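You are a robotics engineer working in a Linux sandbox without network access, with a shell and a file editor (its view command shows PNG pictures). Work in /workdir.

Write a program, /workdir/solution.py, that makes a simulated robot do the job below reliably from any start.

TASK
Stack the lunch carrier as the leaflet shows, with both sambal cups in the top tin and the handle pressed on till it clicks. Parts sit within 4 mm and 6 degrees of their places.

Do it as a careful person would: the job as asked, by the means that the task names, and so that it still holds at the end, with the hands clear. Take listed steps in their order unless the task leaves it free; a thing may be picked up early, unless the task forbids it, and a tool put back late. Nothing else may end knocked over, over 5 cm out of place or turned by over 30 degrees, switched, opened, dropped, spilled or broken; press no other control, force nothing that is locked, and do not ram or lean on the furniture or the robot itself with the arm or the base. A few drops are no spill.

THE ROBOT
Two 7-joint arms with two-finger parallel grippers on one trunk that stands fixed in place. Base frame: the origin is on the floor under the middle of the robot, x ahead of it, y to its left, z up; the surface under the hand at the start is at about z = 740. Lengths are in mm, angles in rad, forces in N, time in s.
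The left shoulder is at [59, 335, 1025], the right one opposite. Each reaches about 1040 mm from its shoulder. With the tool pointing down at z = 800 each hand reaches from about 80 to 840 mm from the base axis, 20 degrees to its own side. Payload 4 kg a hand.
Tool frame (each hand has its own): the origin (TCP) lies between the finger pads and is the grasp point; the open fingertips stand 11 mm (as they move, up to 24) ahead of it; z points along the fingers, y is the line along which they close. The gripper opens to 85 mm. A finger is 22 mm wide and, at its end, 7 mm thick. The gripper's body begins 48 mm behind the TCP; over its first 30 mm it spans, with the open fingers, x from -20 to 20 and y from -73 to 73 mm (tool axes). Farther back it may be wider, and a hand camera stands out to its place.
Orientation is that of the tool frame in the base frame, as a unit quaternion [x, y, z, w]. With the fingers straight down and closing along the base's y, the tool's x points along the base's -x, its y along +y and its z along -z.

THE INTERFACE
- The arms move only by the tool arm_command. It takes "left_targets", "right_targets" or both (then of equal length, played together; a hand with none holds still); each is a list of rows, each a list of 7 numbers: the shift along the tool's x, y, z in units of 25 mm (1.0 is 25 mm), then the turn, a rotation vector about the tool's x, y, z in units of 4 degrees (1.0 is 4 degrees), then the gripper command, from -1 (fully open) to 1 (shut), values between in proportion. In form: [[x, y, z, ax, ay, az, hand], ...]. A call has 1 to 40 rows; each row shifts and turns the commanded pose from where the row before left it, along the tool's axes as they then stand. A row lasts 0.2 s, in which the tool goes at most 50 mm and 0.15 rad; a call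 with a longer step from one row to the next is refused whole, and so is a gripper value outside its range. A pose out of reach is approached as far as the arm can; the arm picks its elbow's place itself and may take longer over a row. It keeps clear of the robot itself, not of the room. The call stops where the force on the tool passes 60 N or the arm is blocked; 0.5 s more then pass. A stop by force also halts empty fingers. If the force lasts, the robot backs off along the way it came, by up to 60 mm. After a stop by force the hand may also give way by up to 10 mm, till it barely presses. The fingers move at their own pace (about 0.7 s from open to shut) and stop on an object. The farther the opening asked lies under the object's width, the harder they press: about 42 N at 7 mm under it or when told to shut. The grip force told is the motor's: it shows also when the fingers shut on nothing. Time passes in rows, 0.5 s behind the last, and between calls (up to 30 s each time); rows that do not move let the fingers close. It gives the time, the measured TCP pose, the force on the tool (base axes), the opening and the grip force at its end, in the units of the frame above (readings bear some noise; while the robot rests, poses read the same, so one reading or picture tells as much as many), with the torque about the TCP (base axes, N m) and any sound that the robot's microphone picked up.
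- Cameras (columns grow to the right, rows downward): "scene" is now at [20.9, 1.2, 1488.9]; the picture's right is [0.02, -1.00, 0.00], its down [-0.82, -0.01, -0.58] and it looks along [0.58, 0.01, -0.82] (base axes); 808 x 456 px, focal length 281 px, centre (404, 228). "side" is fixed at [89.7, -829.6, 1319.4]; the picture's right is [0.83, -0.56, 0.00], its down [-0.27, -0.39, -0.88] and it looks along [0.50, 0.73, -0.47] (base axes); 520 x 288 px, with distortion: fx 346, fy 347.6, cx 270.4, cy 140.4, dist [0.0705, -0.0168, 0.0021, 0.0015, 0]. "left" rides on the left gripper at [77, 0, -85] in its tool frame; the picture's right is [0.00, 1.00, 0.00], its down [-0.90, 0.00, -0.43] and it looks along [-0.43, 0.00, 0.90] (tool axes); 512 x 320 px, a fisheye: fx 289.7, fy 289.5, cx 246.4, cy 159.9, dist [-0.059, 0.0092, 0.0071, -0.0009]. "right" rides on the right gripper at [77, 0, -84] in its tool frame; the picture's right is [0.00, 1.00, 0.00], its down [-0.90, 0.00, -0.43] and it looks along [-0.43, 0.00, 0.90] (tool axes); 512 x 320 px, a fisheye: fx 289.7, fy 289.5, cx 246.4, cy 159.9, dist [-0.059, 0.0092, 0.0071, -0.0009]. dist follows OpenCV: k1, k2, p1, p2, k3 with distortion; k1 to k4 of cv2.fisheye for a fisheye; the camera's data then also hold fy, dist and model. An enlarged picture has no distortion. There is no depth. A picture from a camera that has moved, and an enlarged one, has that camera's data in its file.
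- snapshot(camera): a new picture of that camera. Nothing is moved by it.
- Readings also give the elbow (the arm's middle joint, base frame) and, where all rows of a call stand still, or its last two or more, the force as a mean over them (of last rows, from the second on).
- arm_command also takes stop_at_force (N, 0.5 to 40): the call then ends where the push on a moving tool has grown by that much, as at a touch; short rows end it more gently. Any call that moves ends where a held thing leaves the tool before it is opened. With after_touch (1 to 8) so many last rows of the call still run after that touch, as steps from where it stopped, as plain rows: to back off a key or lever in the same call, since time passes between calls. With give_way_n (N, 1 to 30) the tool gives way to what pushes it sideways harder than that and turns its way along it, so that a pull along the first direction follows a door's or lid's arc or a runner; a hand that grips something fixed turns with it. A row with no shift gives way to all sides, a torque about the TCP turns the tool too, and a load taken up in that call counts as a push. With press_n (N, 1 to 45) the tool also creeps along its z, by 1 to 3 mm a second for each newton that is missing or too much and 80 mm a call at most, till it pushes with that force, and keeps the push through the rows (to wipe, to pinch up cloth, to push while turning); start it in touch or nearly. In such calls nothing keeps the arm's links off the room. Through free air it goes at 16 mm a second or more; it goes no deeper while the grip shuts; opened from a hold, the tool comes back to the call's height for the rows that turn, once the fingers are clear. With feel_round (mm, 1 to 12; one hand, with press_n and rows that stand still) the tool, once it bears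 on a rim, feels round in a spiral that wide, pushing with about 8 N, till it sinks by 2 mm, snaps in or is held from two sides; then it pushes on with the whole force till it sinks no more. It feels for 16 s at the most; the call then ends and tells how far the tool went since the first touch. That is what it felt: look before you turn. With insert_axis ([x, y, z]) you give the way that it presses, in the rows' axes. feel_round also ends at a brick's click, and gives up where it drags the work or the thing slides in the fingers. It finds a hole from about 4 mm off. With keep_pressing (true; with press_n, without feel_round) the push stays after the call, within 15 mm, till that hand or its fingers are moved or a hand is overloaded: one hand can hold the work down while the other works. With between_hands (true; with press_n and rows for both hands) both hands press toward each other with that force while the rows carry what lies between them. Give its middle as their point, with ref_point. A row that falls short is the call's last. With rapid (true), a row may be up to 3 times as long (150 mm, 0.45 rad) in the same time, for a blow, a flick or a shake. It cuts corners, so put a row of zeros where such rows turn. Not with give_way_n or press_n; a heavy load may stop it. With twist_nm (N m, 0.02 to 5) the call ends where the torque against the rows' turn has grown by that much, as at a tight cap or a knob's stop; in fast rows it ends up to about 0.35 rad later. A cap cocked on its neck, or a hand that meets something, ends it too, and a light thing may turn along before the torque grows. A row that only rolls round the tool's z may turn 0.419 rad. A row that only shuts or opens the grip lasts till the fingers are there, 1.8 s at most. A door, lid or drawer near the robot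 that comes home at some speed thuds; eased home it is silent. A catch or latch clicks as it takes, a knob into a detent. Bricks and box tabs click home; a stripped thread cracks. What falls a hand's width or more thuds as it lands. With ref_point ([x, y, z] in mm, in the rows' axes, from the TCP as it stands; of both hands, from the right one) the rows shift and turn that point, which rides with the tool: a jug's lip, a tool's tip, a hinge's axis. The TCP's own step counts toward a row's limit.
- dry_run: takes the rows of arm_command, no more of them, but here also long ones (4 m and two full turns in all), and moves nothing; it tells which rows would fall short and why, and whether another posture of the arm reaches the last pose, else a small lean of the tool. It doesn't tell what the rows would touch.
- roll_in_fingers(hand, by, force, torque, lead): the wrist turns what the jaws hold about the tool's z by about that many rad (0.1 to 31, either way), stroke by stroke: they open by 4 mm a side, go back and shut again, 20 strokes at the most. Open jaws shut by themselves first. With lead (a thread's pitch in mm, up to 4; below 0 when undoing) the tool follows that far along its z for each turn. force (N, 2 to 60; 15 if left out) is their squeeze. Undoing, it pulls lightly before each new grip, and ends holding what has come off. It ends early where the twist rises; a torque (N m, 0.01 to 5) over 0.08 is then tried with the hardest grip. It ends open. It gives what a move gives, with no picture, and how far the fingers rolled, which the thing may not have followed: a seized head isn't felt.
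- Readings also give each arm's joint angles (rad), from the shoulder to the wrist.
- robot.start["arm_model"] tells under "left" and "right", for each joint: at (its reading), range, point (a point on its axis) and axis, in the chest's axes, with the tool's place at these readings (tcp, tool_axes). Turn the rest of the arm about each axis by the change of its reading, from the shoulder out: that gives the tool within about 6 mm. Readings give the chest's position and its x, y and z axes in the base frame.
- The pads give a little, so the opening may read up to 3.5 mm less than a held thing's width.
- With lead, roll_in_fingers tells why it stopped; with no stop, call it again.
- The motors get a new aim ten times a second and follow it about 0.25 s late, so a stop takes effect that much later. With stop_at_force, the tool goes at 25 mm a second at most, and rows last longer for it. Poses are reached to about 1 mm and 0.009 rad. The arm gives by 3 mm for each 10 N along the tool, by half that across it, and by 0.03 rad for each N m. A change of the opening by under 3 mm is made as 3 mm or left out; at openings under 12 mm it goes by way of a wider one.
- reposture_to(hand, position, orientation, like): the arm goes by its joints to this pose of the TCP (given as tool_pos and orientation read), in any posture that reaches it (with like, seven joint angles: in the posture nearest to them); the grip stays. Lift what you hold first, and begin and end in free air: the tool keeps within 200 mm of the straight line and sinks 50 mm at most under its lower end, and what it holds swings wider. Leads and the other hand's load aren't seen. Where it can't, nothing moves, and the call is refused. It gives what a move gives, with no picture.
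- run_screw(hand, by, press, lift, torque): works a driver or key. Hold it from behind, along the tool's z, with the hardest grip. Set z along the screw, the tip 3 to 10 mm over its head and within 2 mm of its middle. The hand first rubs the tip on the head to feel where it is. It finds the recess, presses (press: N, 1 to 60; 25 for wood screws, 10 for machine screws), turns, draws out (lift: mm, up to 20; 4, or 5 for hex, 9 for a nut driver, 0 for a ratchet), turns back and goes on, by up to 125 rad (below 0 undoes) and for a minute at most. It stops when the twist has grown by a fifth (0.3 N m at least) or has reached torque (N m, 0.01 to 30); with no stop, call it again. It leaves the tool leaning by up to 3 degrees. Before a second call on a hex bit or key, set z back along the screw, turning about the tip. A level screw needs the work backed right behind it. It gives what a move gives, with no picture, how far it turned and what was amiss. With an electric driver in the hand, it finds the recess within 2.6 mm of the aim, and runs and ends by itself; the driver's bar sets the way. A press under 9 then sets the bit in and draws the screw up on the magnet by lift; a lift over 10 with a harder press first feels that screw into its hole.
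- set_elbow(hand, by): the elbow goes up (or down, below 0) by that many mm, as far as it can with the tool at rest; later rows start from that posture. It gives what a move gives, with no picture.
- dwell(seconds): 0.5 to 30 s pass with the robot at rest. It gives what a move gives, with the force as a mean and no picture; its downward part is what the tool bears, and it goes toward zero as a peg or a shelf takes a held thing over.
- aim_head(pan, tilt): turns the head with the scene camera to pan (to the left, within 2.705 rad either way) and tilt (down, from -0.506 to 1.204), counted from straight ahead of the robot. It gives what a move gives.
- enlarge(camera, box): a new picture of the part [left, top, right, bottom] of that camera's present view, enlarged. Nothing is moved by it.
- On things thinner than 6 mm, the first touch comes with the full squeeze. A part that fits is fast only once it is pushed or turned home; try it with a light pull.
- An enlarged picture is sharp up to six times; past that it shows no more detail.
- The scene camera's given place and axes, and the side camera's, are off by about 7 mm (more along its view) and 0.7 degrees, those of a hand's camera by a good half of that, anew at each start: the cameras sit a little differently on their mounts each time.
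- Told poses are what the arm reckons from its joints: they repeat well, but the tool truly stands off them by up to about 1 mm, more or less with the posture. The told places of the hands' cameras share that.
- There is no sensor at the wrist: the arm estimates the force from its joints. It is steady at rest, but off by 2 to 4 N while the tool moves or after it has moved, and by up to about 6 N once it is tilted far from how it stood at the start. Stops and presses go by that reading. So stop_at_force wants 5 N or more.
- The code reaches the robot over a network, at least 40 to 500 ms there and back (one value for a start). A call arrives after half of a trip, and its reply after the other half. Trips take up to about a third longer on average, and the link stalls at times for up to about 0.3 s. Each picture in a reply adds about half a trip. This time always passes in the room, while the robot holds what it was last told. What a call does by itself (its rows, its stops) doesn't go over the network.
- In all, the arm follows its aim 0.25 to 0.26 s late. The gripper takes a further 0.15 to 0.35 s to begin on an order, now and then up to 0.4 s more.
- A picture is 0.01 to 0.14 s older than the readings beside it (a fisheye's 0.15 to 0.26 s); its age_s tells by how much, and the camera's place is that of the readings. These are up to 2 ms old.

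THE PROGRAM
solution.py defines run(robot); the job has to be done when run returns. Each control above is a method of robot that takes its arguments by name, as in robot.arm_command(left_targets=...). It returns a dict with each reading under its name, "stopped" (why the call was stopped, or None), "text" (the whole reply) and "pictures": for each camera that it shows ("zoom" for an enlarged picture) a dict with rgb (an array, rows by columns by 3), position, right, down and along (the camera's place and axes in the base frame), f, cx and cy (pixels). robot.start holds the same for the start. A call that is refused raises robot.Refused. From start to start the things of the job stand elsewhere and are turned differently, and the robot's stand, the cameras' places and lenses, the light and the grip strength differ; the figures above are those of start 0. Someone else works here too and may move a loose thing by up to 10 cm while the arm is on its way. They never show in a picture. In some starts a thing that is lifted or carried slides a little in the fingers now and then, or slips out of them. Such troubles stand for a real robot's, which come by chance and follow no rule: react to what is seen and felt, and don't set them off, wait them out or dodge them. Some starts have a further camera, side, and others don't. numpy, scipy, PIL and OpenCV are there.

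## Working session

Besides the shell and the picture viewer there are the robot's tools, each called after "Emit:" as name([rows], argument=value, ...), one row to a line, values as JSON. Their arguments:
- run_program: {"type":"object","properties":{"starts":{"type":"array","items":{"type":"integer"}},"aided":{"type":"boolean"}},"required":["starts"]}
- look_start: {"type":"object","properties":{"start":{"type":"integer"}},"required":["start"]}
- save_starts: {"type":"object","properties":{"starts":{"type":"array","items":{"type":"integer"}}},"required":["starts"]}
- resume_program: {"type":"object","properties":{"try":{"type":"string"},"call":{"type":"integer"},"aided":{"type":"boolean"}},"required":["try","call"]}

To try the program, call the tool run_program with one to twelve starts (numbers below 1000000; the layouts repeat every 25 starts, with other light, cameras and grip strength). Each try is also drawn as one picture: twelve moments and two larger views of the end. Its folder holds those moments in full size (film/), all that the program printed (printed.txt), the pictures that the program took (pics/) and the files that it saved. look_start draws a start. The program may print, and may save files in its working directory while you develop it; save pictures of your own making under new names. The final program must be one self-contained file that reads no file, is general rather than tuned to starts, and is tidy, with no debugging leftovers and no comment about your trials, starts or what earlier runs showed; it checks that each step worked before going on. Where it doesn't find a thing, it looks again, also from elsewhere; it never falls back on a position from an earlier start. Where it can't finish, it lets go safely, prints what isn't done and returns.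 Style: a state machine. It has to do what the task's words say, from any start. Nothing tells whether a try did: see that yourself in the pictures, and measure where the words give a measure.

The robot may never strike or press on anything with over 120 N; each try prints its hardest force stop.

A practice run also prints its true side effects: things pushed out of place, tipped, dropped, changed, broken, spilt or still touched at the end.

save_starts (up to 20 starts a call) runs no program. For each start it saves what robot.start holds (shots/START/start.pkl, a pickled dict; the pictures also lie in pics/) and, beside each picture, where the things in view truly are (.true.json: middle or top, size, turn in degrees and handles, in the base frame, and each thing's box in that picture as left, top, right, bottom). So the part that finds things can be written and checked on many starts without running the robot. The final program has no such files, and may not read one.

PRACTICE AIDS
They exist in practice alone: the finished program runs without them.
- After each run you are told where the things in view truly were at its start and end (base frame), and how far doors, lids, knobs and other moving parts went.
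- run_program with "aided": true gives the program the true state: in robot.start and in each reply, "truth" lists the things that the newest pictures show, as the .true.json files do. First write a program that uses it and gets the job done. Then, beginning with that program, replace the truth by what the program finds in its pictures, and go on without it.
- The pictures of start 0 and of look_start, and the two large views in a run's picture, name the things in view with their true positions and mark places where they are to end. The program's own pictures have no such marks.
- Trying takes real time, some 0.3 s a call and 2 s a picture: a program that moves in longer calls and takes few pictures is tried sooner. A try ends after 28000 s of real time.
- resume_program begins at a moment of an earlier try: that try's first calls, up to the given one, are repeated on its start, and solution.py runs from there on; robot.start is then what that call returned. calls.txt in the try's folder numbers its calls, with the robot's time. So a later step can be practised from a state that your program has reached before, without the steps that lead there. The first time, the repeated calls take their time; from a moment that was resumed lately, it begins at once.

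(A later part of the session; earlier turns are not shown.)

```bash
cd /workdir && cat dev/p2_vision.py
```

```text
# ---------------------------------------------------------------- shapes of the parts
# An edge set has one row for each point on an edge: its position, then the edge's direction.

def circle(radius, z, count):
    points = ring(radius, z, count)
    return np.c_[points, -points[:, 1] / radius, points[:, 0] / radius, np.zeros(count)]


def drum(radius, bottom, top, eye, count):
    """The outline of a drum seen from above: the far part of its top edge, and the near part of its bottom edge."""
    edges = circle(radius, top, count)
    near = edges[:, :2] @ eye[:2] > radius ** 2
    if bottom is None:
        return edges[~near]
    edges[near, 2] = bottom
    return edges


def polyline(points, step):
    rows = []
    for a, b in itertools.pairwise(np.array(points, float)):
        length = np.linalg.norm(b - a)
        count = max(1, round(length / step))
        t = (np.arange(count)[:, None] + 0.5) / count
        rows.append(np.c_[a + t * (b - a), np.tile((b - a) / length, (count, 1))])
    return np.vstack(rows)


def rectangle(x0, x1, y, z, step):
    return polyline([(x0, -y, z), (x1, -y, z), (x1, y, z), (x0, y, z), (x0, -y, z)], step)


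def rod(a, b, radius, eye, step):
    """The two outlines of a round rod as seen from the eye; one that tapers has a radius for each end."""
    ends = np.array([a, b], float)
    aside = np.cross(ends[1] - ends[0], eye - ends[0])
    aside = np.outer(radius, aside / np.linalg.norm(aside))
    return np.vstack([polyline(ends + aside, step), polyline(ends - aside, step)])


def grip_end(side, eye):
    """The outline of one of the bevelled ends of the handle's grip, but for its middle, where the wire is."""
    ahead = (side * eye[0] - GRIP_HALF) / np.hypot(*eye[1:])
    x, radius = (GRIP_HALF, 5.5) if abs(ahead) < 0.93 else (GRIP_HALF - 2, GRIP_R - 0.35)
    a = np.arctan2(eye[2], eye[1]) + np.pi * (ahead > 0) + np.radians(np.r_[-55:-19:5, 20:56:5])
    return np.c_[np.full(len(a), side * x), radius * np.cos(a), radius * np.sin(a), 0 * a, -np.sin(a), np.cos(a)]


def both_ends(edges):
    return np.vstack([edges, edges * (-1, 1, 1, -1, 1, 1)])


def edges_of(shape, eye):
    if shape == "rim":
        return np.vstack([circle(TIN_R, 0, 72), circle(TIN_INNER, 0, 72)])
    if shape == "lugs":
        outside = [(TIN_R + 1, -10), (LUG_END, -10), (LUG_END, 10), (TIN_R + 1, 10)]
        return both_ends(np.vstack([polyline([(*p, LUG_TOP) for p in outside], 2),
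                                    polyline([(*p, LUG_BOTTOM) for p in outside], 5),
                                    rectangle(POST_X - 2.7, POST_X + 2.7, 7.2, LUG_TOP, 2)]))
    if shape == "base":
        return np.vstack([circle(BASE_R, BASE_TOP, 72), circle(BASE_R - 5, BASE_TOP, 48)])
    if shape == "posts":
        return both_ends(np.vstack([polyline([(POST_X + x, y, 10), (POST_X + x, y, POST_TOP - 9)], 7)
                                    for x, y in itertools.product((-POST_HALF, POST_HALF), (-6, 6))]))
    if shape == "tips":
        tapers = [polyline([(POST_X + x, 2 * y, POST_TOP), (POST_X + x, 6 * y, POST_TOP - 9),
                            (POST_X + x, 6 * y, POST_TOP - 30)], 2)
                  for x, y in itertools.product((-POST_HALF, POST_HALF), (-1, 1))]
        return both_ends(np.vstack([rectangle(POST_X - POST_HALF, POST_X + POST_HALF, 2, POST_TOP, 0.6), *tapers]))
    if shape == "cup" and eye[2] > 0.35 * np.hypot(*eye[:2]):
        return np.vstack([drum(CUP_R, -4.5, -1.2, eye, 64), circle(19, -CUP_H, 36)])
    if shape == "cup":
        return np.vstack([circle(CUP_R, -1.2, 48), circle(CUP_R, -4.5, 48), circle(19, -CUP_H, 48),
                          rod((0, 0, -7), (0, 0, 1 - CUP_H), (20.8, 19.1), eye, 2)])
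    if shape == "lid":
        return np.vstack([drum(LID_R, -2.4, 0, eye, 96), drum(KNOB_R - 0.6, None, KNOB_H - 1.5, eye, 40),
                          rod((0, 0, 13), (0, 0, 21), KNOB_R - 0.35, eye, 1.5)])
    bar, inner = BAR_UNDER + 3, LUG_END - 11
    wire = np.array([(37.5, 0, 0), (40, 0, 0), (43.5, 0, -0.8), (46, 0, -3), (47, 0, -6), (51.45, 0, -33)])
    return np.vstack([
        *(polyline([(-inner, y, z), (inner, y, z)], 5) for y in (-10, 10) for z in (BAR_UNDER, bar)),
        both_ends(np.vstack([rectangle(inner, LUG_END, 10, SOCKET_END, 2.5),
                             *(polyline([(x, y, z), (x, y, SOCKET_END)], 2.5)
                               for x, z in ((inner, BAR_UNDER), (LUG_END, bar)) for y in (-10, 10))])),
        *(rod(a, b, 1.95, eye, 2.5 if b[2] < -10 else 0.7)
          for side in (1, -1) for a, b in itertools.pairwise(wire * (side, 1, 1))),
        grip_end(1, eye), grip_end(-1, eye),
        rod((5 - GRIP_HALF, 0, 0), (GRIP_HALF - 5, 0, 0), GRIP_R - 0.35, eye, 3)])


SHAPES = {"tin": ("rim", "lugs"), "frame": ("base", "posts", "tips"), "cup": ("cup",), "lid": ("lid",),
          "handle": ("handle",)}


def inside(kind, points):
    """Which points lie inside a part or, where kind is an opening in mm, inside the gripper."""
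    x, y, z = np.abs(points[..., 0]), np.abs(points[..., 1]), points[..., 2]
    r = np.hypot(x, y)

    def within(value, low, high):
        return (value > low + 0.2) & (value < high - 0.2)

    if kind == "tin":
        slot = (np.abs(x - POST_X) < 2.9) & (y < 7.4)
        return (within(z, -TIN_H, 0) & (r < TIN_R - 0.5) & ((r > TIN_INNER + 0.3) | (z < -22))
                | within(z, LUG_BOTTOM, LUG_TOP) & within(x, TIN_INNER, LUG_END) & (y < 9.8) & ~slot)
    if kind == "frame":
        half = np.minimum(6, 2 + (POST_TOP - z) * 4 / 9)
        return within(x - POST_X, -POST_HALF, POST_HALF) & (y < half - 0.2) & within(z, 0, POST_TOP)
    if kind == "cup":
        return within(z, -CUP_H, -1.2) & (r < np.where(z > -4.5, CUP_R - 0.2, 20.9 + 0.08 * z))
    if kind == "lid":
        return within(z, -2.4, 0) & (r < LID_R - 0.3) | within(z, -1, KNOB_H - 1.5) & (r < KNOB_R - 1)
    if kind == "handle":
        bottom = np.where(x > LUG_END - 10.8, SOCKET_END, BAR_UNDER)
        return ((x < LUG_END - 0.2) & (y < 9.8) & within(z, bottom, BAR_UNDER + 3)
                | (x < GRIP_HALF - 0.3) & (np.hypot(y, z) < np.minimum(GRIP_R - 0.8, GRIP_HALF + 5 - x)))
    back, aside = tip_ahead(kind) - z, y - kind / 2
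    inward = np.minimum(-0.5, np.maximum(45 - back, 7.5 - kind / 2))
    return ((x < 12.5) & within(back, -1.5, 42) & within(aside, -0.5, 16)
            | (x < 21) & within(back, 33, 130) & within(aside, inward, back - 10) & (y < 76)
            | (x < 22) & within(z, -130, -44) & (y < 45))


# ---------------------------------------------------------------- pictures

def camera_pose(picture):
    T = np.eye(4)
    T[:3] = np.c_[picture["right"], picture["down"], picture["along"], picture["position"]]
    return T


class View:
    """An undistorted picture, its edges, and the solids that may hide things in it."""

    def __init__(self, picture, correction=np.eye(4), solids=()):
        self.told = camera_pose(picture)
        self.camera = self.told @ correction
        self.solids = list(solids)
        self.focal, self.centre = picture["f"], np.array([picture["cx"], picture["cy"]]) - 0.5
        self.colour = cv2.GaussianBlur(np.log(picture["rgb"].astype(np.float32) + 15), (0, 0), 0.9)
        self.size = np.array(self.colour.shape[1::-1])
        self.usual = np.percentile(self.colour.mean(axis=2), 40)
        slope = (cv2.Sobel(self.colour, cv2.CV_32F, 1, 0) + 1j * cv2.Sobel(self.colour, cv2.CV_32F, 0, 1)) / 8
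        # Squaring doubles the angle, so an edge counts whichever of its sides is the brighter.
        doubled = (slope ** 2).mean(axis=2)
        self.strong = max(0.045, 3.5 * np.sqrt(np.median(np.abs(doubled))))
        self.hints = {}
        self.edges = {0: (doubled / (np.abs(doubled) + self.strong ** 2)).astype(np.complex64)}

    def project(self, points, camera=None):
        camera = self.camera if camera is None else camera
        local = (points - camera[:3, 3]) @ camera[:3, :3]
        return local[..., :2] / np.maximum(local[..., 2:], 1) * self.focal + self.centre

    def shows(self, pixels, border=3):
        return np.all((pixels >= border) & (pixels < self.size - border - 1), axis=-1)

    def frames(self, T, kind):
        """Whether most of a part lies within the picture."""
        return self.shows(self.project(apply(T, ring(CUP_R if kind == "cup" else TIN_R, 0)))).mean() > 0.8

    def scale(self, point):
        """Pixels to the mm at a point."""
        return self.focal / max(30.0, (point - self.camera[:3, 3]) @ self.camera[:3, 2])

    def visible(self, points, solids):
        ray = self.camera[:3, 3] - points
        length = np.linalg.norm(ray, axis=1, keepdims=True)
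        steps = np.minimum(np.r_[np.arange(0.6, 20, 0.8), np.arange(20, 330, 2.5)], length - 15)
        marched = points[:, None] + steps[..., None] * (ray / length)[:, None]
        seen = self.shows(self.project(points))
        for kind, T in self.solids + solids:
            seen &= ~inside(kind, apply(inverse(T), marched)).any(axis=1)
        return seen

    def blurred(self, pixels):
        level = max(0, round(2 * np.log2(max(pixels, 0.1) / 0.7)))
        if level not in self.edges:
            pair = cv2.GaussianBlur(self.edges[0].view(np.float32).reshape(*self.size[::-1], 2), (0, 0),
                                    0.7 * 2 ** (level / 2))
            self.edges[level] = pair.view(np.complex64)[..., 0] * np.float32(2 ** (level / 4))
        return self.edges[level]

    def score(self, candidates, edges, blur):
        """For each candidate pose, how well the edge set lies on the picture's edges."""
        local = (inverse(self.camera) @ candidates).astype(np.float32)
        edges = edges.astype(np.float32)
        at = local[:, :3, :3] @ edges[:, :3].T + local[:, :3, 3:]
        along = local[:, :3, :3] @ edges[:, 3:].T
        depth = np.maximum(at[:, 2], 1)
        u, v = at[:, 0] / depth, at[:, 1] / depth
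        normal = (along[:, 1] - v * along[:, 2]) - 1j * (along[:, 0] - u * along[:, 2])
        u = np.rint(u * self.focal + self.centre[0]).astype(int)
        v = np.rint(v * self.focal + self.centre[1]).astype(int)
        shown = (u >= 0) & (u < self.size[0]) & (v >= 0) & (v < self.size[1])
        field = self.blurred(blur * self.focal / float(np.median(depth[:, 0])))[v * shown, u * shown]
        return ((field * np.conj(normal) ** 2).real / (np.abs(normal) ** 2 + 1e-6) * shown).sum(axis=1)

    def match(self, T, edges, reach):
        """For each edge point, the picture's edge next to it: its place, normal and strength."""
        points = apply(T, edges[:, :3])
        pixels = self.project(points)
        along = self.project(points + edges[:, 3:] @ T[:3, :3].T) - pixels
        along /= np.linalg.norm(along, axis=1, keepdims=True) + 1e-9
        normal = along[:, ::-1] * (-1, 1)
        half = max(2.0, reach * self.scale(points.mean(axis=0)))
        offsets = np.arange(-np.ceil(half) - 1.5, np.ceil(half) + 1.6, 0.5)
        grid = (pixels[:, None, None] + offsets[:, None, None] * normal[:, None, None]
                + np.array([-1.5, 0, 1.5])[:, None] * along[:, None, None])
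        profile = np.stack([map_coordinates(self.colour[..., c], [grid[..., 1], grid[..., 0]], order=1,
                                            mode="nearest").mean(axis=2) for c in range(3)])
        slope = np.sqrt(((profile[..., 2:] - profile[..., :-2]) ** 2).mean(axis=0))
        before, middle, after, offsets = slope[:, :-2], slope[:, 1:-1], slope[:, 2:], offsets[2:-2]
        strength = middle ** 2 / (middle ** 2 + self.strong ** 2) * (middle >= before) * (middle > after)
        pick = np.arange(len(edges)), np.argmax(strength * np.exp(-(offsets / half) ** 2), axis=1)
        finer = (after - before)[pick] / np.maximum((2 * middle - before - after)[pick], 1e-6) / 4
        shift = offsets[pick[1]] + np.clip(finer, -0.25, 0.25)
        return pixels + shift[:, None] * normal, normal, strength[pick]

    def paint(self, points):
        """The colours at these points: brightness over the picture's, log red/green, log blue/green."""
        pixels = np.clip(np.rint(self.project(points)).astype(int), 0, self.size - 1)
        red, green, blue = np.moveaxis(self.colour[pixels[..., 1], pixels[..., 0]], -1, 0)
        return np.stack([(red + green + blue) / 3 - self.usual, np.minimum(red - green, 1.3), blue - green], axis=-1)


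Fit = namedtuple("Fit", "pose support matches")
# The support that a hand's picture has to give each kind of part, and that which leaves no doubt.
ENOUGH = {"tin": 0.7, "frame": 0.55, "cup": 0.65, "lid": 0.52, "handle": 0.6}
SURE = 0.85


def sightings(views, kind, T, shapes=None, riders=()):
    """For each view, the edges of a part that it should show; riders are solids that go with the part."""
    result = []
    for view in views:
        eye = apply(inverse(T), view.camera[:3, 3])
        edges = np.vstack([edges_of(shape, eye) if isinstance(shape, str) else shape
                           for shape in shapes or SHAPES[kind]])
        edges = edges[view.visible(apply(T, edges[:, :3]), [(kind, T)] + [(sort, T @ at) for sort, at in riders])]
        if len(edges) >= 8:
            result.append((view, edges))
    return result


def search(seen, T, spread, count=2500):
    """The pose near T that fits best, by ever finer random trials; spread is as for pose()."""
    random = np.random.default_rng(0)
    spread = np.array(spread, float)
    size = max(np.linalg.norm(edges[:, :3], axis=1).mean() for _, edges in seen)
    blur = max(spread[:3].max(), np.radians(spread[3:].max()) * min(size, 70)) / 6
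    trials = np.vstack([np.zeros(6), random.uniform(-1, 1, (count, 6)) * spread])
    jitter = spread / 4
    while True:
        score = sum(view.score(T @ poses(trials), edges[::1 + len(edges) // 300], blur) for view, edges in seen)
        best = trials[np.argsort(-score)[:30]]
        if blur < 0.3:
            return T @ pose(*best[0])
        trials = np.vstack([best, np.repeat(best, 20, axis=0) + random.normal(size=(600, 6)) * jitter])
        trials = np.clip(trials, -1.3 * spread, 1.3 * spread)
        blur, jitter = blur * 0.65, jitter * 0.6


def misfit(matches, T):
    """The weighted distances, in pixels, of the model's edges from those matched to them."""
    return np.concatenate([((view.project(apply(T, points)) - found) * normal).sum(axis=1) * strength
                           for view, points, found, normal, strength in matches])


def polish(seen, T, spread):
    """Settles the pose on the nearest edges; support is the share of edge points that found one."""
    free = np.array(spread) > 0
    slack = np.array(spread, float)[free]

    def moved(x):
        step = np.zeros(6)
        step[free] = x
        return T @ pose(*step)

    x = np.zeros(free.sum())
    for reach in (1.0, 0.7, 0.5):
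        matches = [(view, edges[:, :3], *view.match(moved(x), edges, reach)) for view, edges in seen]
        x = least_squares(lambda x: np.r_[misfit(matches, moved(x)), 2 * x / slack], x,
                          bounds=(-slack, slack), loss="cauchy", f_scale=0.8, max_nfev=8).x
    strength = np.concatenate([match[4] for match in matches])
    close = np.abs(misfit(matches, moved(x))) < strength * np.concatenate(
        [np.full(len(edges), max(1.2, 0.4 * view.scale(apply(T, edges[0, :3])))) for view, edges in seen])
    return Fit(moved(x), float(np.mean(close & (strength > 0.3))), matches)


def best_fit(fits, good=SURE):
    """The first of these fits that is good, else the best; a later one has to be clearly better."""
    best = None
    for found in fits:
        if best is None or found.support > best.support + 0.03:
            best = found
        if best.support > good:
            break
    return best


def fit(views, kind, T, spread, shapes=None, count=2500, riders=()):
    """Finds a part within spread of T. Rings within rings mislead a search over heights, so it goes in layers."""
    layer = np.minimum(spread, (np.inf, np.inf, 5, np.inf, np.inf, np.inf))

    def fit_from(start):
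        seen = sightings(views, kind, start, shapes, riders)
        if seen:
            start = search(seen, start, layer, count)
            seen = sightings(views, kind, start, shapes, riders)
        return polish(seen, start, layer) if seen else Fit(T, 0.0, [])

    return best_fit(fit_from(T @ pose(z=dz)) for dz in sorted(7 * np.arange(-(spread[2] // 7), spread[2] // 7 + 1), key=abs))


# ---------------------------------------------------------------- finding the parts

def disc(radius, z):
    return np.vstack([ring(radius * share, z, 16) for share in (0.45, 0.75, 1)])


# Places on each kind of part, and the colours that each part has there, as View.paint gives them.
PATCHES = {
    "tin": (np.vstack([ring(TIN_R + 0.3, z, 32) for z in (-14, -22, -30)] + [ring(TIN_INNER - 0.3, -9, 32)]),
            disc(38, -18)),
    "frame": (disc(50, BASE_TOP),),
    "lid": (disc(50, 0.2)[16:], disc(6, KNOB_H)),
    "cup": (disc(15, 0), np.vstack([ring(CUP_R - 1.8, -14, 24), ring(10, -CUP_H)])),
    "handle": (corners(np.linspace(-28, 28, 15), (GRIP_R, -GRIP_R), (0,)),),
}
COLOURS = {
    "green": ((-0.1, -0.29, -0.5), (1.0, 0.04, -0.1)),
    "yellow": ((0.0, 0.28, -1.22), (-0.2, -0.35, -0.85)),
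    "blue": ((-0.25, -0.13, 0.33), (0.4, 0.42, -0.68)),
    "pink": ((0.15, 0.75, 0.0), (0.2, 0.75, -0.5)),
    "cream": ((0.65, 0.13, -0.25), (0.8, 0.1, -0.21)),
    "frame": ((0.8, 0.05, -0.1),),
    "lid": ((1.05, 0.03, -0.1), (-0.7, 0.1, -0.15)),
    "cup": ((1.0, 0.14, -0.12), (-0.75, 1.2, -0.25)),
    "handle": ((-0.35, 0.12, -0.09),),
}
GOOD_COLOUR = 0.42


def discord(view, name, T):
    """How far the colours at a pose are from those of the named part."""
    kind, worst = kind_of(name), []
    for patch, colour in zip(PATCHES[kind], COLOURS[name.split()[0]]):
        points = apply(T, patch)
        points = points[view.visible(points, [(kind, T)])]
        if len(points) >= 4:
            worst.append(np.linalg.norm((np.median(view.paint(points), axis=0) - colour) * (0.4, 1, 1)))
    return max(worst, default=np.inf)


def lacks_knob(view, name, T):
    """Tells an open tin from the lid, which is as wide but has a dark knob on a bright plate."""
    if name != "lid":
        return False
    plate, knob = (np.median(view.paint(apply(T, patch))[:, 0]) for patch in PATCHES["lid"])
    return plate - knob < 0.7


def sketch(kind, rest):
    """A few edges of a part, resting so, that show from anywhere above."""
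    if kind == "cup" and way_of(rest) != UPRIGHT:
        return np.vstack([circle(CUP_R, -3, 20), circle(19, -CUP_H, 16)])
    if kind != "handle":
        radius, z = {"tin": (TIN_R - 1.5, 0), "frame": (BASE_R, BASE_TOP), "lid": (LID_R, 0), "cup": (CUP_R, 0)}[kind]
        return circle(radius, z, 32)
    bar, inner = BAR_UNDER + 1.5, LUG_END - 11
    half = np.vstack([polyline([(0, 10, bar), (LUG_END, 10, bar)], 18),
                      polyline([(LUG_END, 10, bar), (LUG_END, 10, SOCKET_END), (inner, 10, SOCKET_END), (inner, 10, bar)], 9),
                      polyline([(GRIP_HALF, 0, 0), (46.5, 0, -4), (51.5, 0, -33)], 9),
                      *(polyline([(0, 2, z), (GRIP_HALF, 2, z)], 18) for z in (-GRIP_R, GRIP_R))])
    return both_ends(half)


def hints(view, kind, rest):
    """Poses, as high and tilted as rest, where a part of this kind may be, the likeliest first."""
    key = kind, rest.tobytes()
    if key not in view.hints:
        xs, ys = np.arange(250, 1000, 4), np.arange(-780, 781, 4)
        places = np.stack(np.meshgrid(xs, ys, [rest[2, 3]], indexing="ij"), axis=-1)[:, :, 0].astype(float)
        shown = view.shows(view.project(places), 0)
        edges = sketch(kind, rest)
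        turns = [pose(0, 0, -rest[2, 3], heading) @ rest for heading in range(0, 360, 10 if is_level(rest) else 360)]
        scores = np.zeros((len(turns), *shown.shape), np.float32)
        for score, turn in zip(scores, turns if shown.any() else ()):
            candidates = np.tile(turn, (shown.sum(), 1, 1))
            candidates[:, :3, 3] = places[shown]
            score[shown] = view.score(candidates, edges, 2.0)
        score, best = scores.max(axis=0), scores.argmax(axis=0)
        peaks = np.argwhere((score == maximum_filter(score, 7)) & (score > 0))
        peaks = sorted(map(tuple, peaks), key=lambda peak: -score[peak])[:40 if kind == "cup" else 16]
        view.hints[key] = [pose(*places[peak]) @ turns[best[peak]] for peak in peaks]
    return view.hints[key]


def turned(view, kind, T, shape):
    """The pose of a tin or the frame at T, turned so that the named shape of it lies best on the picture's edges."""
    steps, best = poses(np.c_[np.zeros((30, 3)), np.arange(-14, 16), np.zeros((30, 2))]), []
    for heading in range(0, 180, 30):
        start = T @ pose(heading=heading)
        for _, edges in sightings([view], kind, start, [shape]):
            edges = edges[::1 + len(edges) // 90]
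            score = view.score(start @ steps, edges, 1) / len(edges)
            best.append((score.max(), start @ steps[score.argmax()]))
    return max(best, key=lambda pair: pair[0], default=(0, T))[1]


def find(view, name, rest):
    """All poses, as high and tilted as rest, where the picture shows such a part, each with how well it does."""
    kind, lying, result = kind_of(name), is_level(rest), []
    for T in hints(view, kind, rest):
        if discord(view, name, T) > GOOD_COLOUR + 0.2 * lying:
            continue
        found = fit([view], kind, T, sliding(kind, T, 6, 0, 6 * lying), SHAPES[kind][:1], 250)
        if kind in ("tin", "frame"):
            found = fit([view], kind, turned(view, kind, found.pose, SHAPES[kind][1]), (3, 3, 0, 5, 0, 0), count=300)
        off = discord(view, name, found.pose)
        if found.support > (0.65 if way_of(rest) else 0.5) and off < GOOD_COLOUR and view.frames(found.pose, kind):
            result.append((found.support - off, found.pose))
    return result


def find_leaflet(view):
    """Cylinders that cover the leaflet: a wide white sheet that rises from the table, leaning back."""
    xs, ys = np.arange(560, 1000, 5), np.arange(-600, 601, 5)
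    places = np.stack(np.meshgrid(xs, ys, [TABLE], indexing="ij"), axis=-1)[:, :, 0]
    off = np.linalg.norm((view.paint(places) - (0.95, 0.04, -0.08)) * (0.3, 1, 1), axis=-1)
    white = ((off < 0.33) & view.shows(view.project(places))).astype(np.uint8)
    white = cv2.morphologyEx(white, cv2.MORPH_CLOSE, np.ones((1, 3)))
    white = cv2.morphologyEx(white, cv2.MORPH_OPEN, np.ones((1, 37)), borderValue=0)
    foot = np.where(white.sum(axis=0) > 5, xs[white.argmax(axis=0)], np.nan)
    cylinders = set()
    for i in range(4, len(ys) - 4, 7):
        slope = (foot[i + 4] - foot[i - 4]) / 40
        if abs(slope) < 0.5:
            cylinders |= {(foot[i] + back, ys[i] - slope * back, 30, TABLE + min(270, 2.2 * back))
                          for back in (22, 50, 85, 125, 165) if foot[i] + back < 1030}
    return cylinders
```

```bash
cd /workdir && sed -n 1,330p dev/p3_job.py
```

```text
# ---------------------------------------------------------------- the job

class Job:
    """The state machine. Each state is a method that returns the next state, or raises Setback."""

    PATIENCE = 8    # setbacks with one part before the job is given up
    # How far a part may sit off in the fingers, as for pose(); the pads fix it along the line on which they close.
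    PLAY = {"tin": (18, 18, 18, 18, 18, 18), "cup": (18, 2, 18, 0, 18, 1.5), "lid": (18, 2, 18, 0, 18, 1.5),
            "handle": (18, 18, 3, 18, 1.5, 18)}

    def __init__(self, robot):
        self.link = Link(robot)
        self.hands = [Hand(self.link, "left"), Hand(self.link, "right")]
        self.world = World()
        self.scene = None                   # the scene camera's whole picture
        self.scene_correction = np.eye(4)
        self.landmarks = []                 # places as the scene camera told them, and as a hand measured them
        self.first_leaflet = set()
        self.anchor = None                  # the frame's pose when a hand last measured it
        self.frame_measured = False
        self.plan = None
        self.held = None                    # the pose of the held part in the tool's frame
        self.lost_at = None                 # where the part in work was let go, or looked for in vain
        self.handled = None                 # the part that was in a hand last
        self.swept = False
        self.clicked = False
        self.setbacks = Counter()           # for each part
        self.picks = Counter()              # for each part
        self.tries = Counter()              # for each step of the present hold

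    def run(self):
        state = self.begin
        while state:
            try:
                state = state()
            except Setback as setback:
                print(f"{self.name or 'end'}, {state.__name__}: {setback}")
                self.setbacks[self.name] += 1
                if state in (self.give_up, self.finish):
                    break
                self.frame_measured &= state not in (self.align, self.thread, self.seat)
                state = self.recover if self.setbacks[self.name] <= self.PATIENCE else self.give_up
        left = [name for name in ORDER if name not in self.world.stacked]
        print("Not done: " + ", ".join(left) if left else "The lunch carrier is stacked and its handle has clicked.")

    # ------------------------------------------------------------ what is in work

    @property
    def name(self):
        """The part in work."""
        return next((name for name in ORDER if name not in self.world.stacked), None)

    @property
    def kind(self):
        return kind_of(self.name)

    @property
    def hand(self):
        return self.plan.hand

    @property
    def grasp(self):
        """The planned grasp, or the one that the picture showed."""
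        return self.plan.grasp if self.held is None else self.plan.grasp._replace(tool=inverse(self.held))

    @property
    def part(self):
        """The pose of the held part."""
        return self.hand.pose @ self.held

    def loaded(self, hand):
        return self.held is not None and hand is self.hand

    def free_hands(self):
        """The hands that hold nothing, the one used last first."""
        hands = sorted(self.hands, key=lambda hand: not (self.plan and hand is self.hand))
        return [hand for hand in hands if not self.loaded(hand)]

    def unseen(self):
        world = self.world
        return set(ORDER) - set(world.loose) - set(world.stacked) | ({"frame"} if world.frame is None else set())

    def still_holds(self):
        return abs(self.hand.width - self.plan.grasp.width) < (2.3 if self.kind in ("tin", "cup") else 4)

    # ------------------------------------------------------------ moving

    def way_to(self, hand, target, margin=0, tight=False):
        if self.loaded(hand):
            body = self.world.carried(self.name, self.grasp)
        else:
            body = gripper_outline(max(hand.opening, hand.width))
        return self.world.route(hand, hand.joints, hand.pose, target, body, self.world.obstacles(margin=margin), tight)

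    def go(self, hand, target, wary=False):
        """Goes to the target over everything in the way; if wary, and able, also over where the frame may be moved."""
        for other in self.hands:
            if other is not hand and gap(other.pose, other.home)[0] > 30:
                self.park(other)
        way = wary and self.way_to(hand, target, 100) or self.way_to(hand, target) or self.way_to(hand, target, tight=True)
        if not way:
            raise Setback(f"no way for the {hand.side} arm")
        hand.travel(way[0], 30 if self.loaded(hand) else 42)

    def park(self, hand):
        """Brings the hand out of the scene camera's view, and an empty hand's arm into its usual posture."""
        if self.loaded(hand):
            upright = pose(*hand.home[:3, 3], heading_of(hand.home), *vector(hand.pose)[4:])
            way = self.way_to(hand, upright) or self.kind != "tin" and self.way_to(hand, hand.home)
            return hand.travel(way[0], 30) if way else self.rise(hand)
        if gap(hand.pose, hand.home)[0] > 10:
            way = self.way_to(hand, hand.home)
            hand.travel(way[0]) if way else self.rise(hand)
        if hand.home_joints is None:
            hand.home_joints = hand.joints
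        if np.abs(hand.joints - hand.home_joints).max() > 0.7 or gap(hand.pose, hand.home)[0] > 30:
            self.link.call("reposture_to", hand=hand.side, position=hand.home[:3, 3].tolist(),
                           orientation=Rotation.from_matrix(hand.home[:3, :3]).as_quat().tolist(),
                           like=hand.home_joints.tolist())

    def rise(self, hand):
        """Goes up and toward the parking place, without turning, till the hand is well over everything."""
        start = hand.pose
        for share in (0, 0.25, 0.5, 0.75):
            target = start.copy()
            target[:3, 3] += share * (hand.home[:3, 3] - start[:3, 3])
            target[2, 3] = max(start[2, 3], TABLE + POST_TOP + (170 if is_level(start) else 130))
            way = self.way_to(hand, target) or self.way_to(hand, target, tight=True)
            if way:
                return hand.travel(way[0], 30)
        raise Setback(f"no way up for the {hand.side} arm")

    def hover_over(self, hands, target, offset, headings, drawback=lambda eye: 0):
        """Brings one of the hands to where it looks down on the target; returns that hand."""
        for hand in hands:
            options = [self.world.vantage(hand, pose(heading=heading, roll=180), target, offset) for heading in headings]
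            for T in sorted(options, key=lambda T: gap(hand.pose, T)[1] + drawback((T @ hand.mount)[:3, 3])):
                if hand.chain.awkwardness(T) < 0.9 and self.way_to(hand, T):
                    hand.opening = 85.0
                    self.go(hand, T)
                    return hand
        raise Setback("no hand can get a look at it")

    def put(self, target, speed=12.0):
        """Brings the held part to a pose in free air, and corrects what the arm misses."""
        for _ in range(3):
            self.hand.move(target @ inverse(self.held), speed)
            off = vector(inverse(target) @ self.part)
            if np.all(np.abs(wrap(off)) < (0.4, 0.9, 1.5, 0.6, 1, 1)):
                break

    def lower(self, target, force, speed=5.0):
        """Lowers the held part till it touches; returns how far over the target it came to rest."""
        self.hand.feel(target @ inverse(self.held), force, speed)
        if not self.still_holds():
            raise Setback("it left the fingers")
        return self.part[2, 3] - target[2, 3]

    def let_go(self):
        """Opens the fingers and draws them clear of the part."""
        hand = self.hand
        self.lost_at, self.handled, self.held = hand.pose[:2, 3], self.name, None
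        hand.grip(self.plan.grasp.release)
        hand.move(backed(hand.pose), 12)

    # ------------------------------------------------------------ seeing

    def note_parts(self, views, carrier):
        """Notes where the pictures show the loose parts and, if asked, the carrier; returns the names of those seen."""
        world, taken, seen = self.world, [], set()
        wanted = [name for name in ORDER if name not in world.stacked and (name != self.name or self.held is None)]
        rests = [(sort, resting(sort, 0, 0)) for sort in dict.fromkeys(name.split()[0] for name in wanted)]
        if any(name in CUPS for name in wanted) and any(self.setbacks[name] for name in CUPS):
            rests += [("cup", resting("cup", 0, 0, 0, way)) for way in (ON_ITS_SIDE, UPSIDE_DOWN)]
        top, at = world.top()
        if carrier:
            rests.append((top, pose(z=TABLE + at[2, 3])))
        finds = [(quality, sort, T) for sort, rest in rests for view in views
                 for quality, T in find(view, sort, rest) if self.plausible(view, T, sort == top)]
        for _, sort, T in sorted(finds, key=lambda found: -found[0]):
            names = [name for name in wanted + [top] if name.split()[0] == sort and name not in seen]
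            radius = CUP_R if sort == "cup" else 20 if sort == "handle" else TIN_R
            if not names or any(np.linalg.norm(T[:2, 3] - at) < 0.8 * (radius + other) for at, other in taken):
                continue
            name = min(names, key=lambda name: gap(world.loose[name], T)[0] if name in world.loose else 1000)
            seen.add(name)
            taken.append((T[:2, 3], radius))
            if name == top:
                self.note_carrier(top, T)
            else:
                world.loose[name] = settled(name, T)
                world.known_table.append(T[:2, 3])
        return seen

    def plausible(self, view, T, is_carrier):
        """The carrier is never far from where it was measured, and nothing is seen through its top."""
        if self.anchor is None:
            return True
        if is_carrier:
            return np.linalg.norm(T[:2, 3] - self.anchor[:2, 3]) < 170
        top = (self.world.frame @ self.world.top()[1])[:3, 3]
        return np.linalg.norm(view.project(T[:3, 3]) - view.project(top)) > 35 * view.scale(top)

    def note_carrier(self, top, T):
        """Compares a rough sighting of the carrier's top part with the frame's pose so far."""
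        old = self.world.frame
        heading = heading_of(old if top == "lid" else T)
        if (not self.frame_measured or np.linalg.norm(T[:2, 3] - old[:2, 3]) > 15
                or abs(wrap(heading - heading_of(old), 180)) > 15):
            self.world.frame, self.frame_measured = self.like_anchor(resting("frame", *T[:2, 3], heading)), False

    def like_anchor(self, frame):
        """The frame's two ends are alike; this keeps which is which."""
        flipped = self.anchor is not None and abs(wrap(heading_of(frame) - heading_of(self.anchor))) > 90
        return frame @ pose(heading=180 * flipped)

    def fit_top(self, views, frame, spread, turn):
        """Finds the frame's pose by the carrier's top part."""
        top, at = self.world.top()
        spreads = spread, spread, 3 if top == "lid" else 1.2, turn * (top != "lid"), 0, 0
        found = fit(views, kind_of(top), frame @ at, spreads, riders=self.world.solids(inverse(at)))
        return found._replace(pose=settled("frame", found.pose @ inverse(at)))

    def fit_tips(self, views, frame, spreads):
        """Refines the frame's pose by the tips of its uprights."""
        found = fit(views, "frame", frame, spreads, ["tips"], 1200, self.world.solids(np.eye(4)))
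        return found._replace(pose=settled("frame", found.pose))

    def view_carrier(self):
        """A picture of the carrier from above, if possible with neither upright seen end on."""
        frame = self.world.frame

        def end_on(eye):
            return 8 * max(0, 36 - abs(abs(apply(inverse(frame), eye)[0]) - POST_X))

        hand = self.hover_over(self.free_hands(), apply(frame, [0, 0, POST_TOP]), (28, 0, 72),
                               heading_of(frame) + np.arange(0, 360, 30), end_on)
        return hand.view(apply(frame, np.vstack([ring(80, POST_TOP), ring(70, 0)])))

    def measure_carrier(self, view):
        """Measures the frame, and how its top part sits in it; returns whether the picture shows both."""
        world, (name, at) = self.world, self.world.top()
        best = Fit(None, 0.5, [])
        for heading, spread, turn in [(0, 5, 3)] + [(heading, 20, 15) for heading in (0, 30, -30, 60, -60, 90)]:
            top = self.fit_top([view], world.frame @ pose(heading=heading), spread, turn)
            if 0.4 < top.support < 0.78:
                top = best_fit([top, self.fit_top([view], top.pose, 8, 7)])
            if top.support > ENOUGH[kind_of(name)] and not lacks_knob(view, name, top.pose @ at):
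                rough = turned(view, "frame", top.pose, "tips") if name == "lid" and spread == 20 else top.pose
                tips = top if world.tips_covered() else best_fit(
                    self.fit_tips([view], rough, (play, play, 1.5, play, 0, 0)) for play in (1.2, 3))
                if tips.support > best.support + 0.03:
                    best, top_pose = tips, top.pose @ at
                if best.support > (0.78 if spread < 20 else 0.68):
                    break
        if best.pose is None:
            return False
        world.frame = self.anchor = self.like_anchor(best.pose)
        self.frame_measured = True
        if name in world.stacked:
            sits = vector(inverse(world.frame) @ top_pose)
            world.stacked[name] = pose(*sits[:3], wrap(sits[3], 180))
        return True

    def measure_part(self, T, spread):
        """Measures the loose part in work, which the hand looks at."""
        name, kind, world = self.name, self.kind, self.world
        view = self.hand.view(apply(T, outline_of(kind) * 1.1), world.solids(world.frame))
        if world.on_carrier(T):
            found = fit([view], kind, T, (spread, spread, 5, spread * (kind in ("tin", "handle")), 5, 5))
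        else:
            found = fit([view], kind, T, sliding(kind, T, spread, 1 if kind == "handle" else 2, spread))
            found = found._replace(pose=settled(name, found.pose))
        if found.support < ENOUGH[kind] or lacks_knob(view, name, found.pose):
            self.lost_at = world.loose.pop(name)[:2, 3]
            raise Setback("it is not where it was last seen")
        world.loose[name] = found.pose
        return found.pose

    def view_held(self, more=()):
        """A picture of the held part, and of more points."""
        return self.hand.view(np.vstack([apply(self.part, outline_of(self.kind)), *more]))

    def measure_held(self, views):
        """Measures how the part sits in the fingers."""
        best = best_fit(fit(views, self.kind, self.part, np.minimum(spread, self.PLAY[self.kind]))
                        for spread in (2, 4, 10, 18))
        if best.support < ENOUGH[self.kind]:
            raise Setback("it is not seen in the fingers")
        self.held = inverse(self.hand.pose) @ best.pose

    # ------------------------------------------------------------ states: finding the things

    def begin(self):
        self.link.call("aim_head", pan=0, tilt=0.9)
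        return self.survey

    def survey(self):
        """Looks over both halves of the table with the scene camera."""
        world = self.world
        for hand in self.hands:
            self.park(hand)
        if self.scene is None:
            self.scene = self.link.call("snapshot", camera="scene")["pictures"]["scene"]
        whole = View(self.scene)
        halves = [whole.project(corners((280, 1000), (-130 * sign, 740 * sign), (TABLE, TABLE + 50))) for sign in (1, -1)]
        views = [View(self.link.enlarge("scene", self.scene, pixels), self.scene_correction) for pixels in halves]
        if len(world.stacked) < 3:
            leaflet = find_leaflet(views[0]) | find_leaflet(views[1])
            world.leaflet = self.first_leaflet | leaflet
            if self.frame_measured and not self.first_leaflet:
                self.first_leaflet = leaflet
        self.note_parts(views, carrier=True)
        if world.frame is None or not self.swept and self.unseen():
            return self.sweep
        self.swept = True
        if self.held is None and self.name not in world.loose:
            return self.inspect if self.handled == self.name else self.sweep
        if self.held is None and self.lost_at is not None:
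            if np.linalg.norm(world.loose[self.name][:2, 3] - self.lost_at) < 10:
                return self.sweep
        return self.prepare

    def sweep(self):
        """Looks over the table with the hands' cameras, from where the part in work was lost outward."""
        world, start = self.world, (500, 0) if self.lost_at is None else self.lost_at
        spots = corners((500, 740), (-470, -150, 150, 470), (TABLE,))
        missing, self.swept = self.unseen() | {self.name}, True
```

```bash
cd /workdir && sed -n 330,640p dev/p3_job.py
```

```text
        missing, self.swept = self.unseen() | {self.name}, True
        for spot in sorted(spots, key=lambda spot: np.linalg.norm(spot[:2] - start)):
            hands = sorted(self.hands, key=lambda hand: -hand.sign * spot[1])
            try:
                hand = self.hover_over(hands, spot, (-20, 0, 310), range(0, 360, 45))
            except Setback:
                continue
            missing -= self.note_parts([hand.view(apply(pose(*spot), ring(330, 0)))], carrier="frame" in missing)
            if not missing:
                break
        if world.frame is None or self.name not in world.loose:
            raise Setback("it is not to be seen on the table" if self.name in missing else "the frame is not to be seen")
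        return self.prepare

    def prepare(self):
        self.lost_at = None
        if not all(hand.calibrated for hand in self.hands):
            return self.calibrate
        return self.choose if self.frame_measured else self.measure

    def calibrate(self):
        """Finds how a hand's camera truly sits, from three views of a tin that stands on the table."""
        hand, world = next(hand for hand in self.hands if not hand.calibrated), self.world

        def bother(name):
            at = world.loose[name][:2, 3]
            return np.linalg.norm(at - (500, 300 * hand.sign)) + 2 * max(0, 260 - np.linalg.norm(at - world.frame[:2, 3]))

        tins = sorted((name for name in TINS if name in world.loose), key=bother)
        name = tins[self.setbacks[self.name] // 2 % len(tins)]
        rough = tin = world.loose[name]
        away = tin[:3, 3] - hand.chain.shoulder
        sights = []
        for turn, offset in ((-90, (40, 0, 140)), (0, (30, 0, 250)), (90, (40, 0, 140))):
            heading = np.degrees(np.arctan2(away[1], away[0])) + turn * hand.sign
            self.hover_over([hand], tin[:3, 3], offset, [heading])
            view = hand.view(apply(tin, ring(90, 0)))
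            found = fit([view], "tin", tin, (20 if sights else 36, 20 if sights else 36, 21, 10, 1, 1), count=4000)
            found = fit([view], "tin", found.pose, (2, 2, 4, 2, 3, 3))
            if found.support < SURE - 0.07:
                raise Setback(f"the {name} tin is not where it was last seen")
            sights.append((view.told, inverse(view.camera) @ found.pose))
            tin = resting(name, *found.pose[:2, 3], heading_of(found.pose))

        def residuals(x):
            true = inverse(tin @ pose(x[6], x[7], 0, x[8]))
            offs = [wrap(vector(true @ told @ pose(*x[:6]) @ seen)) for told, seen in sights]
            return np.r_[(np.array(offs) / (0.4, 0.4, 0.7, 0.4, 0.6, 0.6)).ravel(), x[:6] / (3, 3, 6, 0.35, 0.35, 0.35)]

        solution = least_squares(residuals, np.zeros(9))
        if np.abs(solution.fun).max() > 6:
            raise Setback(f"the views of the {name} tin disagree")
        hand.correction, hand.calibrated = pose(*solution.x[:6]), True
        world.loose[name] = tin @ pose(*solution.x[6:8], 0, solution.x[8])
        self.landmarks.append((rough[:3, 3], world.loose[name][:3, 3]))
        return self.prepare

    def measure(self):
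        """Measures the carrier; the first time, it also puts the scene camera right by what the hands measured."""
        rough = self.world.frame
        if not self.measure_carrier(self.view_carrier()):
            raise Setback("the carrier is not where it was last seen")
        if not self.landmarks:
            return self.choose
        told, true = np.array(self.landmarks + [(rough[:3, 3], self.world.frame[:3, 3])]).transpose(1, 0, 2)
        camera = camera_pose(self.scene)

        def bearings(points, x):
            local = apply(inverse(camera @ pose(*x)), points)
            return local[:, :2] / local[:, 2:]

        def residuals(x):
            return np.r_[400 * (bearings(true, x) - bearings(told, np.zeros(6))).ravel(), x / (6, 6, 12, 0.7, 0.7, 0.7)]

        self.scene_correction = pose(*least_squares(residuals, np.zeros(6), loss="soft_l1").x)
        self.landmarks = []
        return self.survey

    # ------------------------------------------------------------ states: one part

    def choose(self):
        """Plans the next move of the part in work. A hold that has failed twice is given up for a new one."""
        world, name = self.world, self.name
        if self.held is not None:
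            self.tries["carry"] += 1
            plan = self.tries["carry"] == 1 and world.plan_held(self.hand, name, self.grasp, world.ends(name))
            self.plan = plan or self.way_to_table()
            return self.carry
        for hand in self.hands:
            self.park(hand)
        self.picks[name] += 1
        plan = self.picks[name] <= 2 * self.PATIENCE and world.next_move(self.hands, name)
        if not plan:
            raise Setback("no arm can bring it to the carrier")
        self.plan, self.tries = plan, Counter()
        world.note_attempt(name, plan)
        return self.look

    def way_to_table(self):
        sideways = self.kind == "cup" and self.plan.grasp.tool[2, 2] > -0.5
        for ends in self.world.free_spots(self.name, ON_ITS_SIDE if sideways else UPRIGHT):
            plan = self.world.plan_held(self.hand, self.name, self.grasp, ends, relay=True)
            if plan:
                return plan
        raise Setback("no free spot to set it down")

    def pick_pose(self):
        return self.world.loose[self.name] @ pose(heading=self.plan.turn) @ self.plan.grasp.tool

    def look(self):
        """Measures the part from afar, and once more from just over it."""
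        hand, part = self.hand, self.world.loose[self.name]
        hand.opening = self.plan.grasp.opening
        self.go(hand, self.world.look_pose(hand, self.name, part, self.pick_pose()))
        part = self.measure_part(part, 14)
        self.go(hand, backed(self.pick_pose()))
        self.measure_part(part, 4)
        return self.take

    def take(self):
        """Goes down, shuts the fingers, lifts the part a little and sees how it sits."""
        hand, pick = self.hand, self.pick_pose()
        hand.move(backed(pick), 12)
        if hand.feel(pick, 7) and gap(hand.pose, pick)[0] > 4:
            raise Setback("the fingers touched something on their way to it")
        hand.grip(self.plan.grasp.squeeze)
        if not self.still_holds():
            raise Setback(f"the fingers shut to {hand.width:.0f} mm")
        self.held = inverse(hand.pose) @ self.world.loose.pop(self.name) @ pose(heading=self.plan.turn)
        hand.move(raised(hand.pose, 20), 8)
        self.measure_held([self.view_held()])
        return self.carry

    def carry(self):
        over = self.world.hover(self.name, self.plan.end, self.plan.relay)
        self.go(self.hand, over @ self.grasp.tool, wary=not self.plan.relay)
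        if not self.still_holds():
            raise Setback("it left the fingers")
        return self.set_down if self.plan.relay else self.align

    def set_down(self):
        """Sets the part on the table, to be taken anew."""
        with suppress(Setback):
            self.measure_held([self.view_held()])
        self.put(raised(self.plan.end, 25))
        if self.lower(raised(self.plan.end, -2), 6) > 8:
            raise Setback("it met something over the table")
        self.world.loose[self.name] = self.plan.end
        self.let_go()
        self.lost_at = None
        return self.survey

    def align(self):
        """Sees the held part and the carrier in the same pictures, and brings the part over its place."""
        hand, world = self.hand, self.world
        seat, threads = inverse(world.frame) @ self.plan.end, self.kind in ("tin", "handle")
        if self.kind == "lid":
            toward_camera = (hand.pose @ hand.mount)[:2, 3] - self.part[:2, 3]
            aside = pose(*toward_camera * -45 / np.linalg.norm(toward_camera)) @ hand.pose
            if hand.chain.follow(hand.joints, line(hand.pose, aside), tight=True):
                hand.move(aside, 12)
        views = [self.view_held([] if self.kind == "tin" else [apply(world.frame @ world.top()[1], ring(TIN_R, 0))])]
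        if threads:
            tips = apply(world.frame, corners((-POST_X, POST_X), (0,), (POST_TOP,)))
            tip = tips[np.argmax(apply(inverse(hand.pose), tips)[:, 0])]
            views.append(hand.view(tip + corners((-4, 4), (-4, 4), (-15, 45))))
        self.measure_held(views)
        for view in views:
            view.solids.append((self.kind, self.part))
        found = best_fit((self.fit_top(views[:1], world.frame, spread, 0) for spread in (4, 14)), 0.75)
        seen = found.support > 0.5 and gap(found.pose, world.frame)[0] < 5
        if seen and self.kind == "tin":
            found = self.fit_tips(views[1:], found.pose, (3, 3, 0, 0, 0, 0))
        elif seen and self.kind == "handle":
            # From the side, a picture shows well only how far out a tip stands.
            found = self.fit_tips(views[1:], world.frame, (4, 0.7, 3, 0, 0, 0))
        if not seen or found.support < 0.5:
            raise Setback("the carrier is not where it was last seen")
        world.frame = found.pose
        self.plan = self.plan._replace(end=world.frame @ seat)
        self.put(world.hover(self.name, self.plan.end, False))
        return self.thread if threads else self.seat

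    def thread(self):
        """Lowers both slots or sockets over the tips of the uprights, and sees that they went in."""
        mouth = LUG_BOTTOM if self.kind == "tin" else SOCKET_END
        touching = raised(self.plan.end, TABLE + POST_TOP - mouth - self.plan.end[2, 3])
        if self.kind == "tin" and self.lower(raised(touching, 12), 6) > 4:
            raise Setback("it met an upright with its bottom")
        self.put(raised(touching, 4), 5)
        before = self.held
        short = self.lower(raised(touching, -7), 6, 2.5)
        self.measure_held([self.view_held()])
        if short > 3 or max(gap(before, self.held)) > 2.5:
            self.hand.move(raised(self.hand.pose, 20), 8)
            self.tries["thread"] += 1
            if self.tries["thread"] % 3 == 0:
                raise Setback("it does not go over the uprights")
            self.put(self.world.hover(self.name, self.plan.end, False))
            return self.align
        self.held = before
        return self.seat

    def seat(self):
        """Lowers the part onto its place."""
        end = self.plan.end
        if self.part[2, 3] > end[2, 3] + 20 and self.lower(raised(end, 10), 8) < 3:
            self.put(raised(end, 8), 5)
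        short = self.lower(raised(end, -2.5), 7, 2.5) - 2.5
        if short > 4.5:
            raise Setback(f"it sticks {short:.0f} mm over its place")
        if short < -1.8 and self.lower(raised(end, -8), 7, 2) < 2:
            raise Setback("it finds nothing to rest on")
        if self.name == TINS[0]:
            return self.pull_nearer
        return self.press if self.kind == "handle" else self.release

    def pull_nearer(self):
        """Slides a frame that stands almost out of reach a little nearer, by the first tin."""
        frame = self.world.handier_frame(self.hands)
        if frame is not None:
            end = frame @ inverse(self.world.frame) @ self.plan.end
            if self.hand.chain.follow(self.hand.joints, line(self.hand.pose, end @ inverse(self.held))):
                self.hand.move(raised(end, 1) @ inverse(self.held), 4)
                self.plan = self.plan._replace(end=end)
                self.world.frame, self.frame_measured = frame, False
        return self.release

    def press(self):
        """Presses the handle down, harder each time, once more after it has clicked, and takes the load off again."""
        hand, start = self.hand, self.hand.pose
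        self.link.heard, depth = "", 9
        for _ in range(9):
            last, pressed = "snap" in self.link.heard, raised(start, -depth)
            if hand.send(hand.rows(line(hand.pose, pressed), 3) + hand.still(3)):
                break
            force = hand.reading("contact_force")[2]
            hand.send(hand.rows(line(pressed, start), 3))
            if last or force > 50 or depth > 50:
                break
            depth *= 1 + 7 / max(force, 14)
        self.clicked = self.clicked or "snap" in self.link.heard
        return self.release

    def release(self):
        self.let_go()
        return self.inspect

    def inspect(self):
        """Looks at the carrier and sees whether the part in work sits in its place."""
        world, name, kind = self.world, self.name, self.kind
        world.stacked[name] = world.place(name)
        try:
            if kind == "handle" and is_level(self.hand.pose):
                view, seen = self.hand.view(apply(world.frame @ seat_of(name), outline_of(kind))), True
            else:
                view = self.view_carrier()
                seen = self.measure_carrier(view)
        finally:
            del world.stacked[name]
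        if not (seen or self.measure_carrier(view) or kind in ("tin", "lid") and self.frame_measured):
            self.frame_measured = False
            raise Setback("the carrier is not where it was last seen")
        view.solids += world.solids(world.frame)
        place, turn = world.frame @ world.place(name), kind in ("tin", "handle")
        spreads = [(3, 3, 3, 3 * turn, 1, 1), (10, 10, 14, 8 * turn, 8, 8)]
        if kind == "tin":
            spreads.append((6, 6, POST_TOP - world.place(name)[2, 3] + 21, 4, 8, 8))
        found = best_fit((fit([view], kind, place, spread) for spread in spreads), ENOUGH[kind] + 0.07)
        if found.support < ENOUGH[kind] or lacks_knob(view, name, found.pose):
            print(f"{name}, inspect: it is not seen in the carrier")
            return self.sweep
        off, self.lost_at = inverse(place) @ found.pose, None
        if np.linalg.norm(off[:2, 3]) > 3.5 or not -6 < off[2, 3] < 3.3 or tilt_of(off) > (10 if kind == "cup" else 4):
            world.loose[name] = found.pose
            raise Setback(f"it sits {np.linalg.norm(off[:3, 3]):.1f} mm and {tilt_of(off):.0f} degrees off its place")
        if kind == "handle" and not self.clicked:
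            world.loose[name] = found.pose
            raise Setback("it has not clicked")
        world.stacked[name] = world.place(name) @ pose(*off[:2, 3], 0, heading_of(off))
        return self.survey if self.name else self.finish

    # ------------------------------------------------------------ states: ending and setbacks

    def finish(self):
        for hand in self.hands:
            self.park(hand)
        return None

    def recover(self):
        """Opens fingers that have shut on nothing, and looks at everything anew."""
        if self.plan and self.hand.opening == self.plan.grasp.squeeze and (self.held is None or not self.still_holds()):
            self.let_go()
        return self.survey

    def give_up(self):
        """Sets down what is held and parks the hands."""
        if self.held is not None:
            if self.still_holds():
                self.plan = self.way_to_table()
                self.go(self.hand, self.world.hover(self.name, self.plan.end, True) @ self.grasp.tool)
                self.lower(raised(self.plan.end, -2), 6)
            self.let_go()
        return self.finish


def run(robot):
    Job(robot).run()
```

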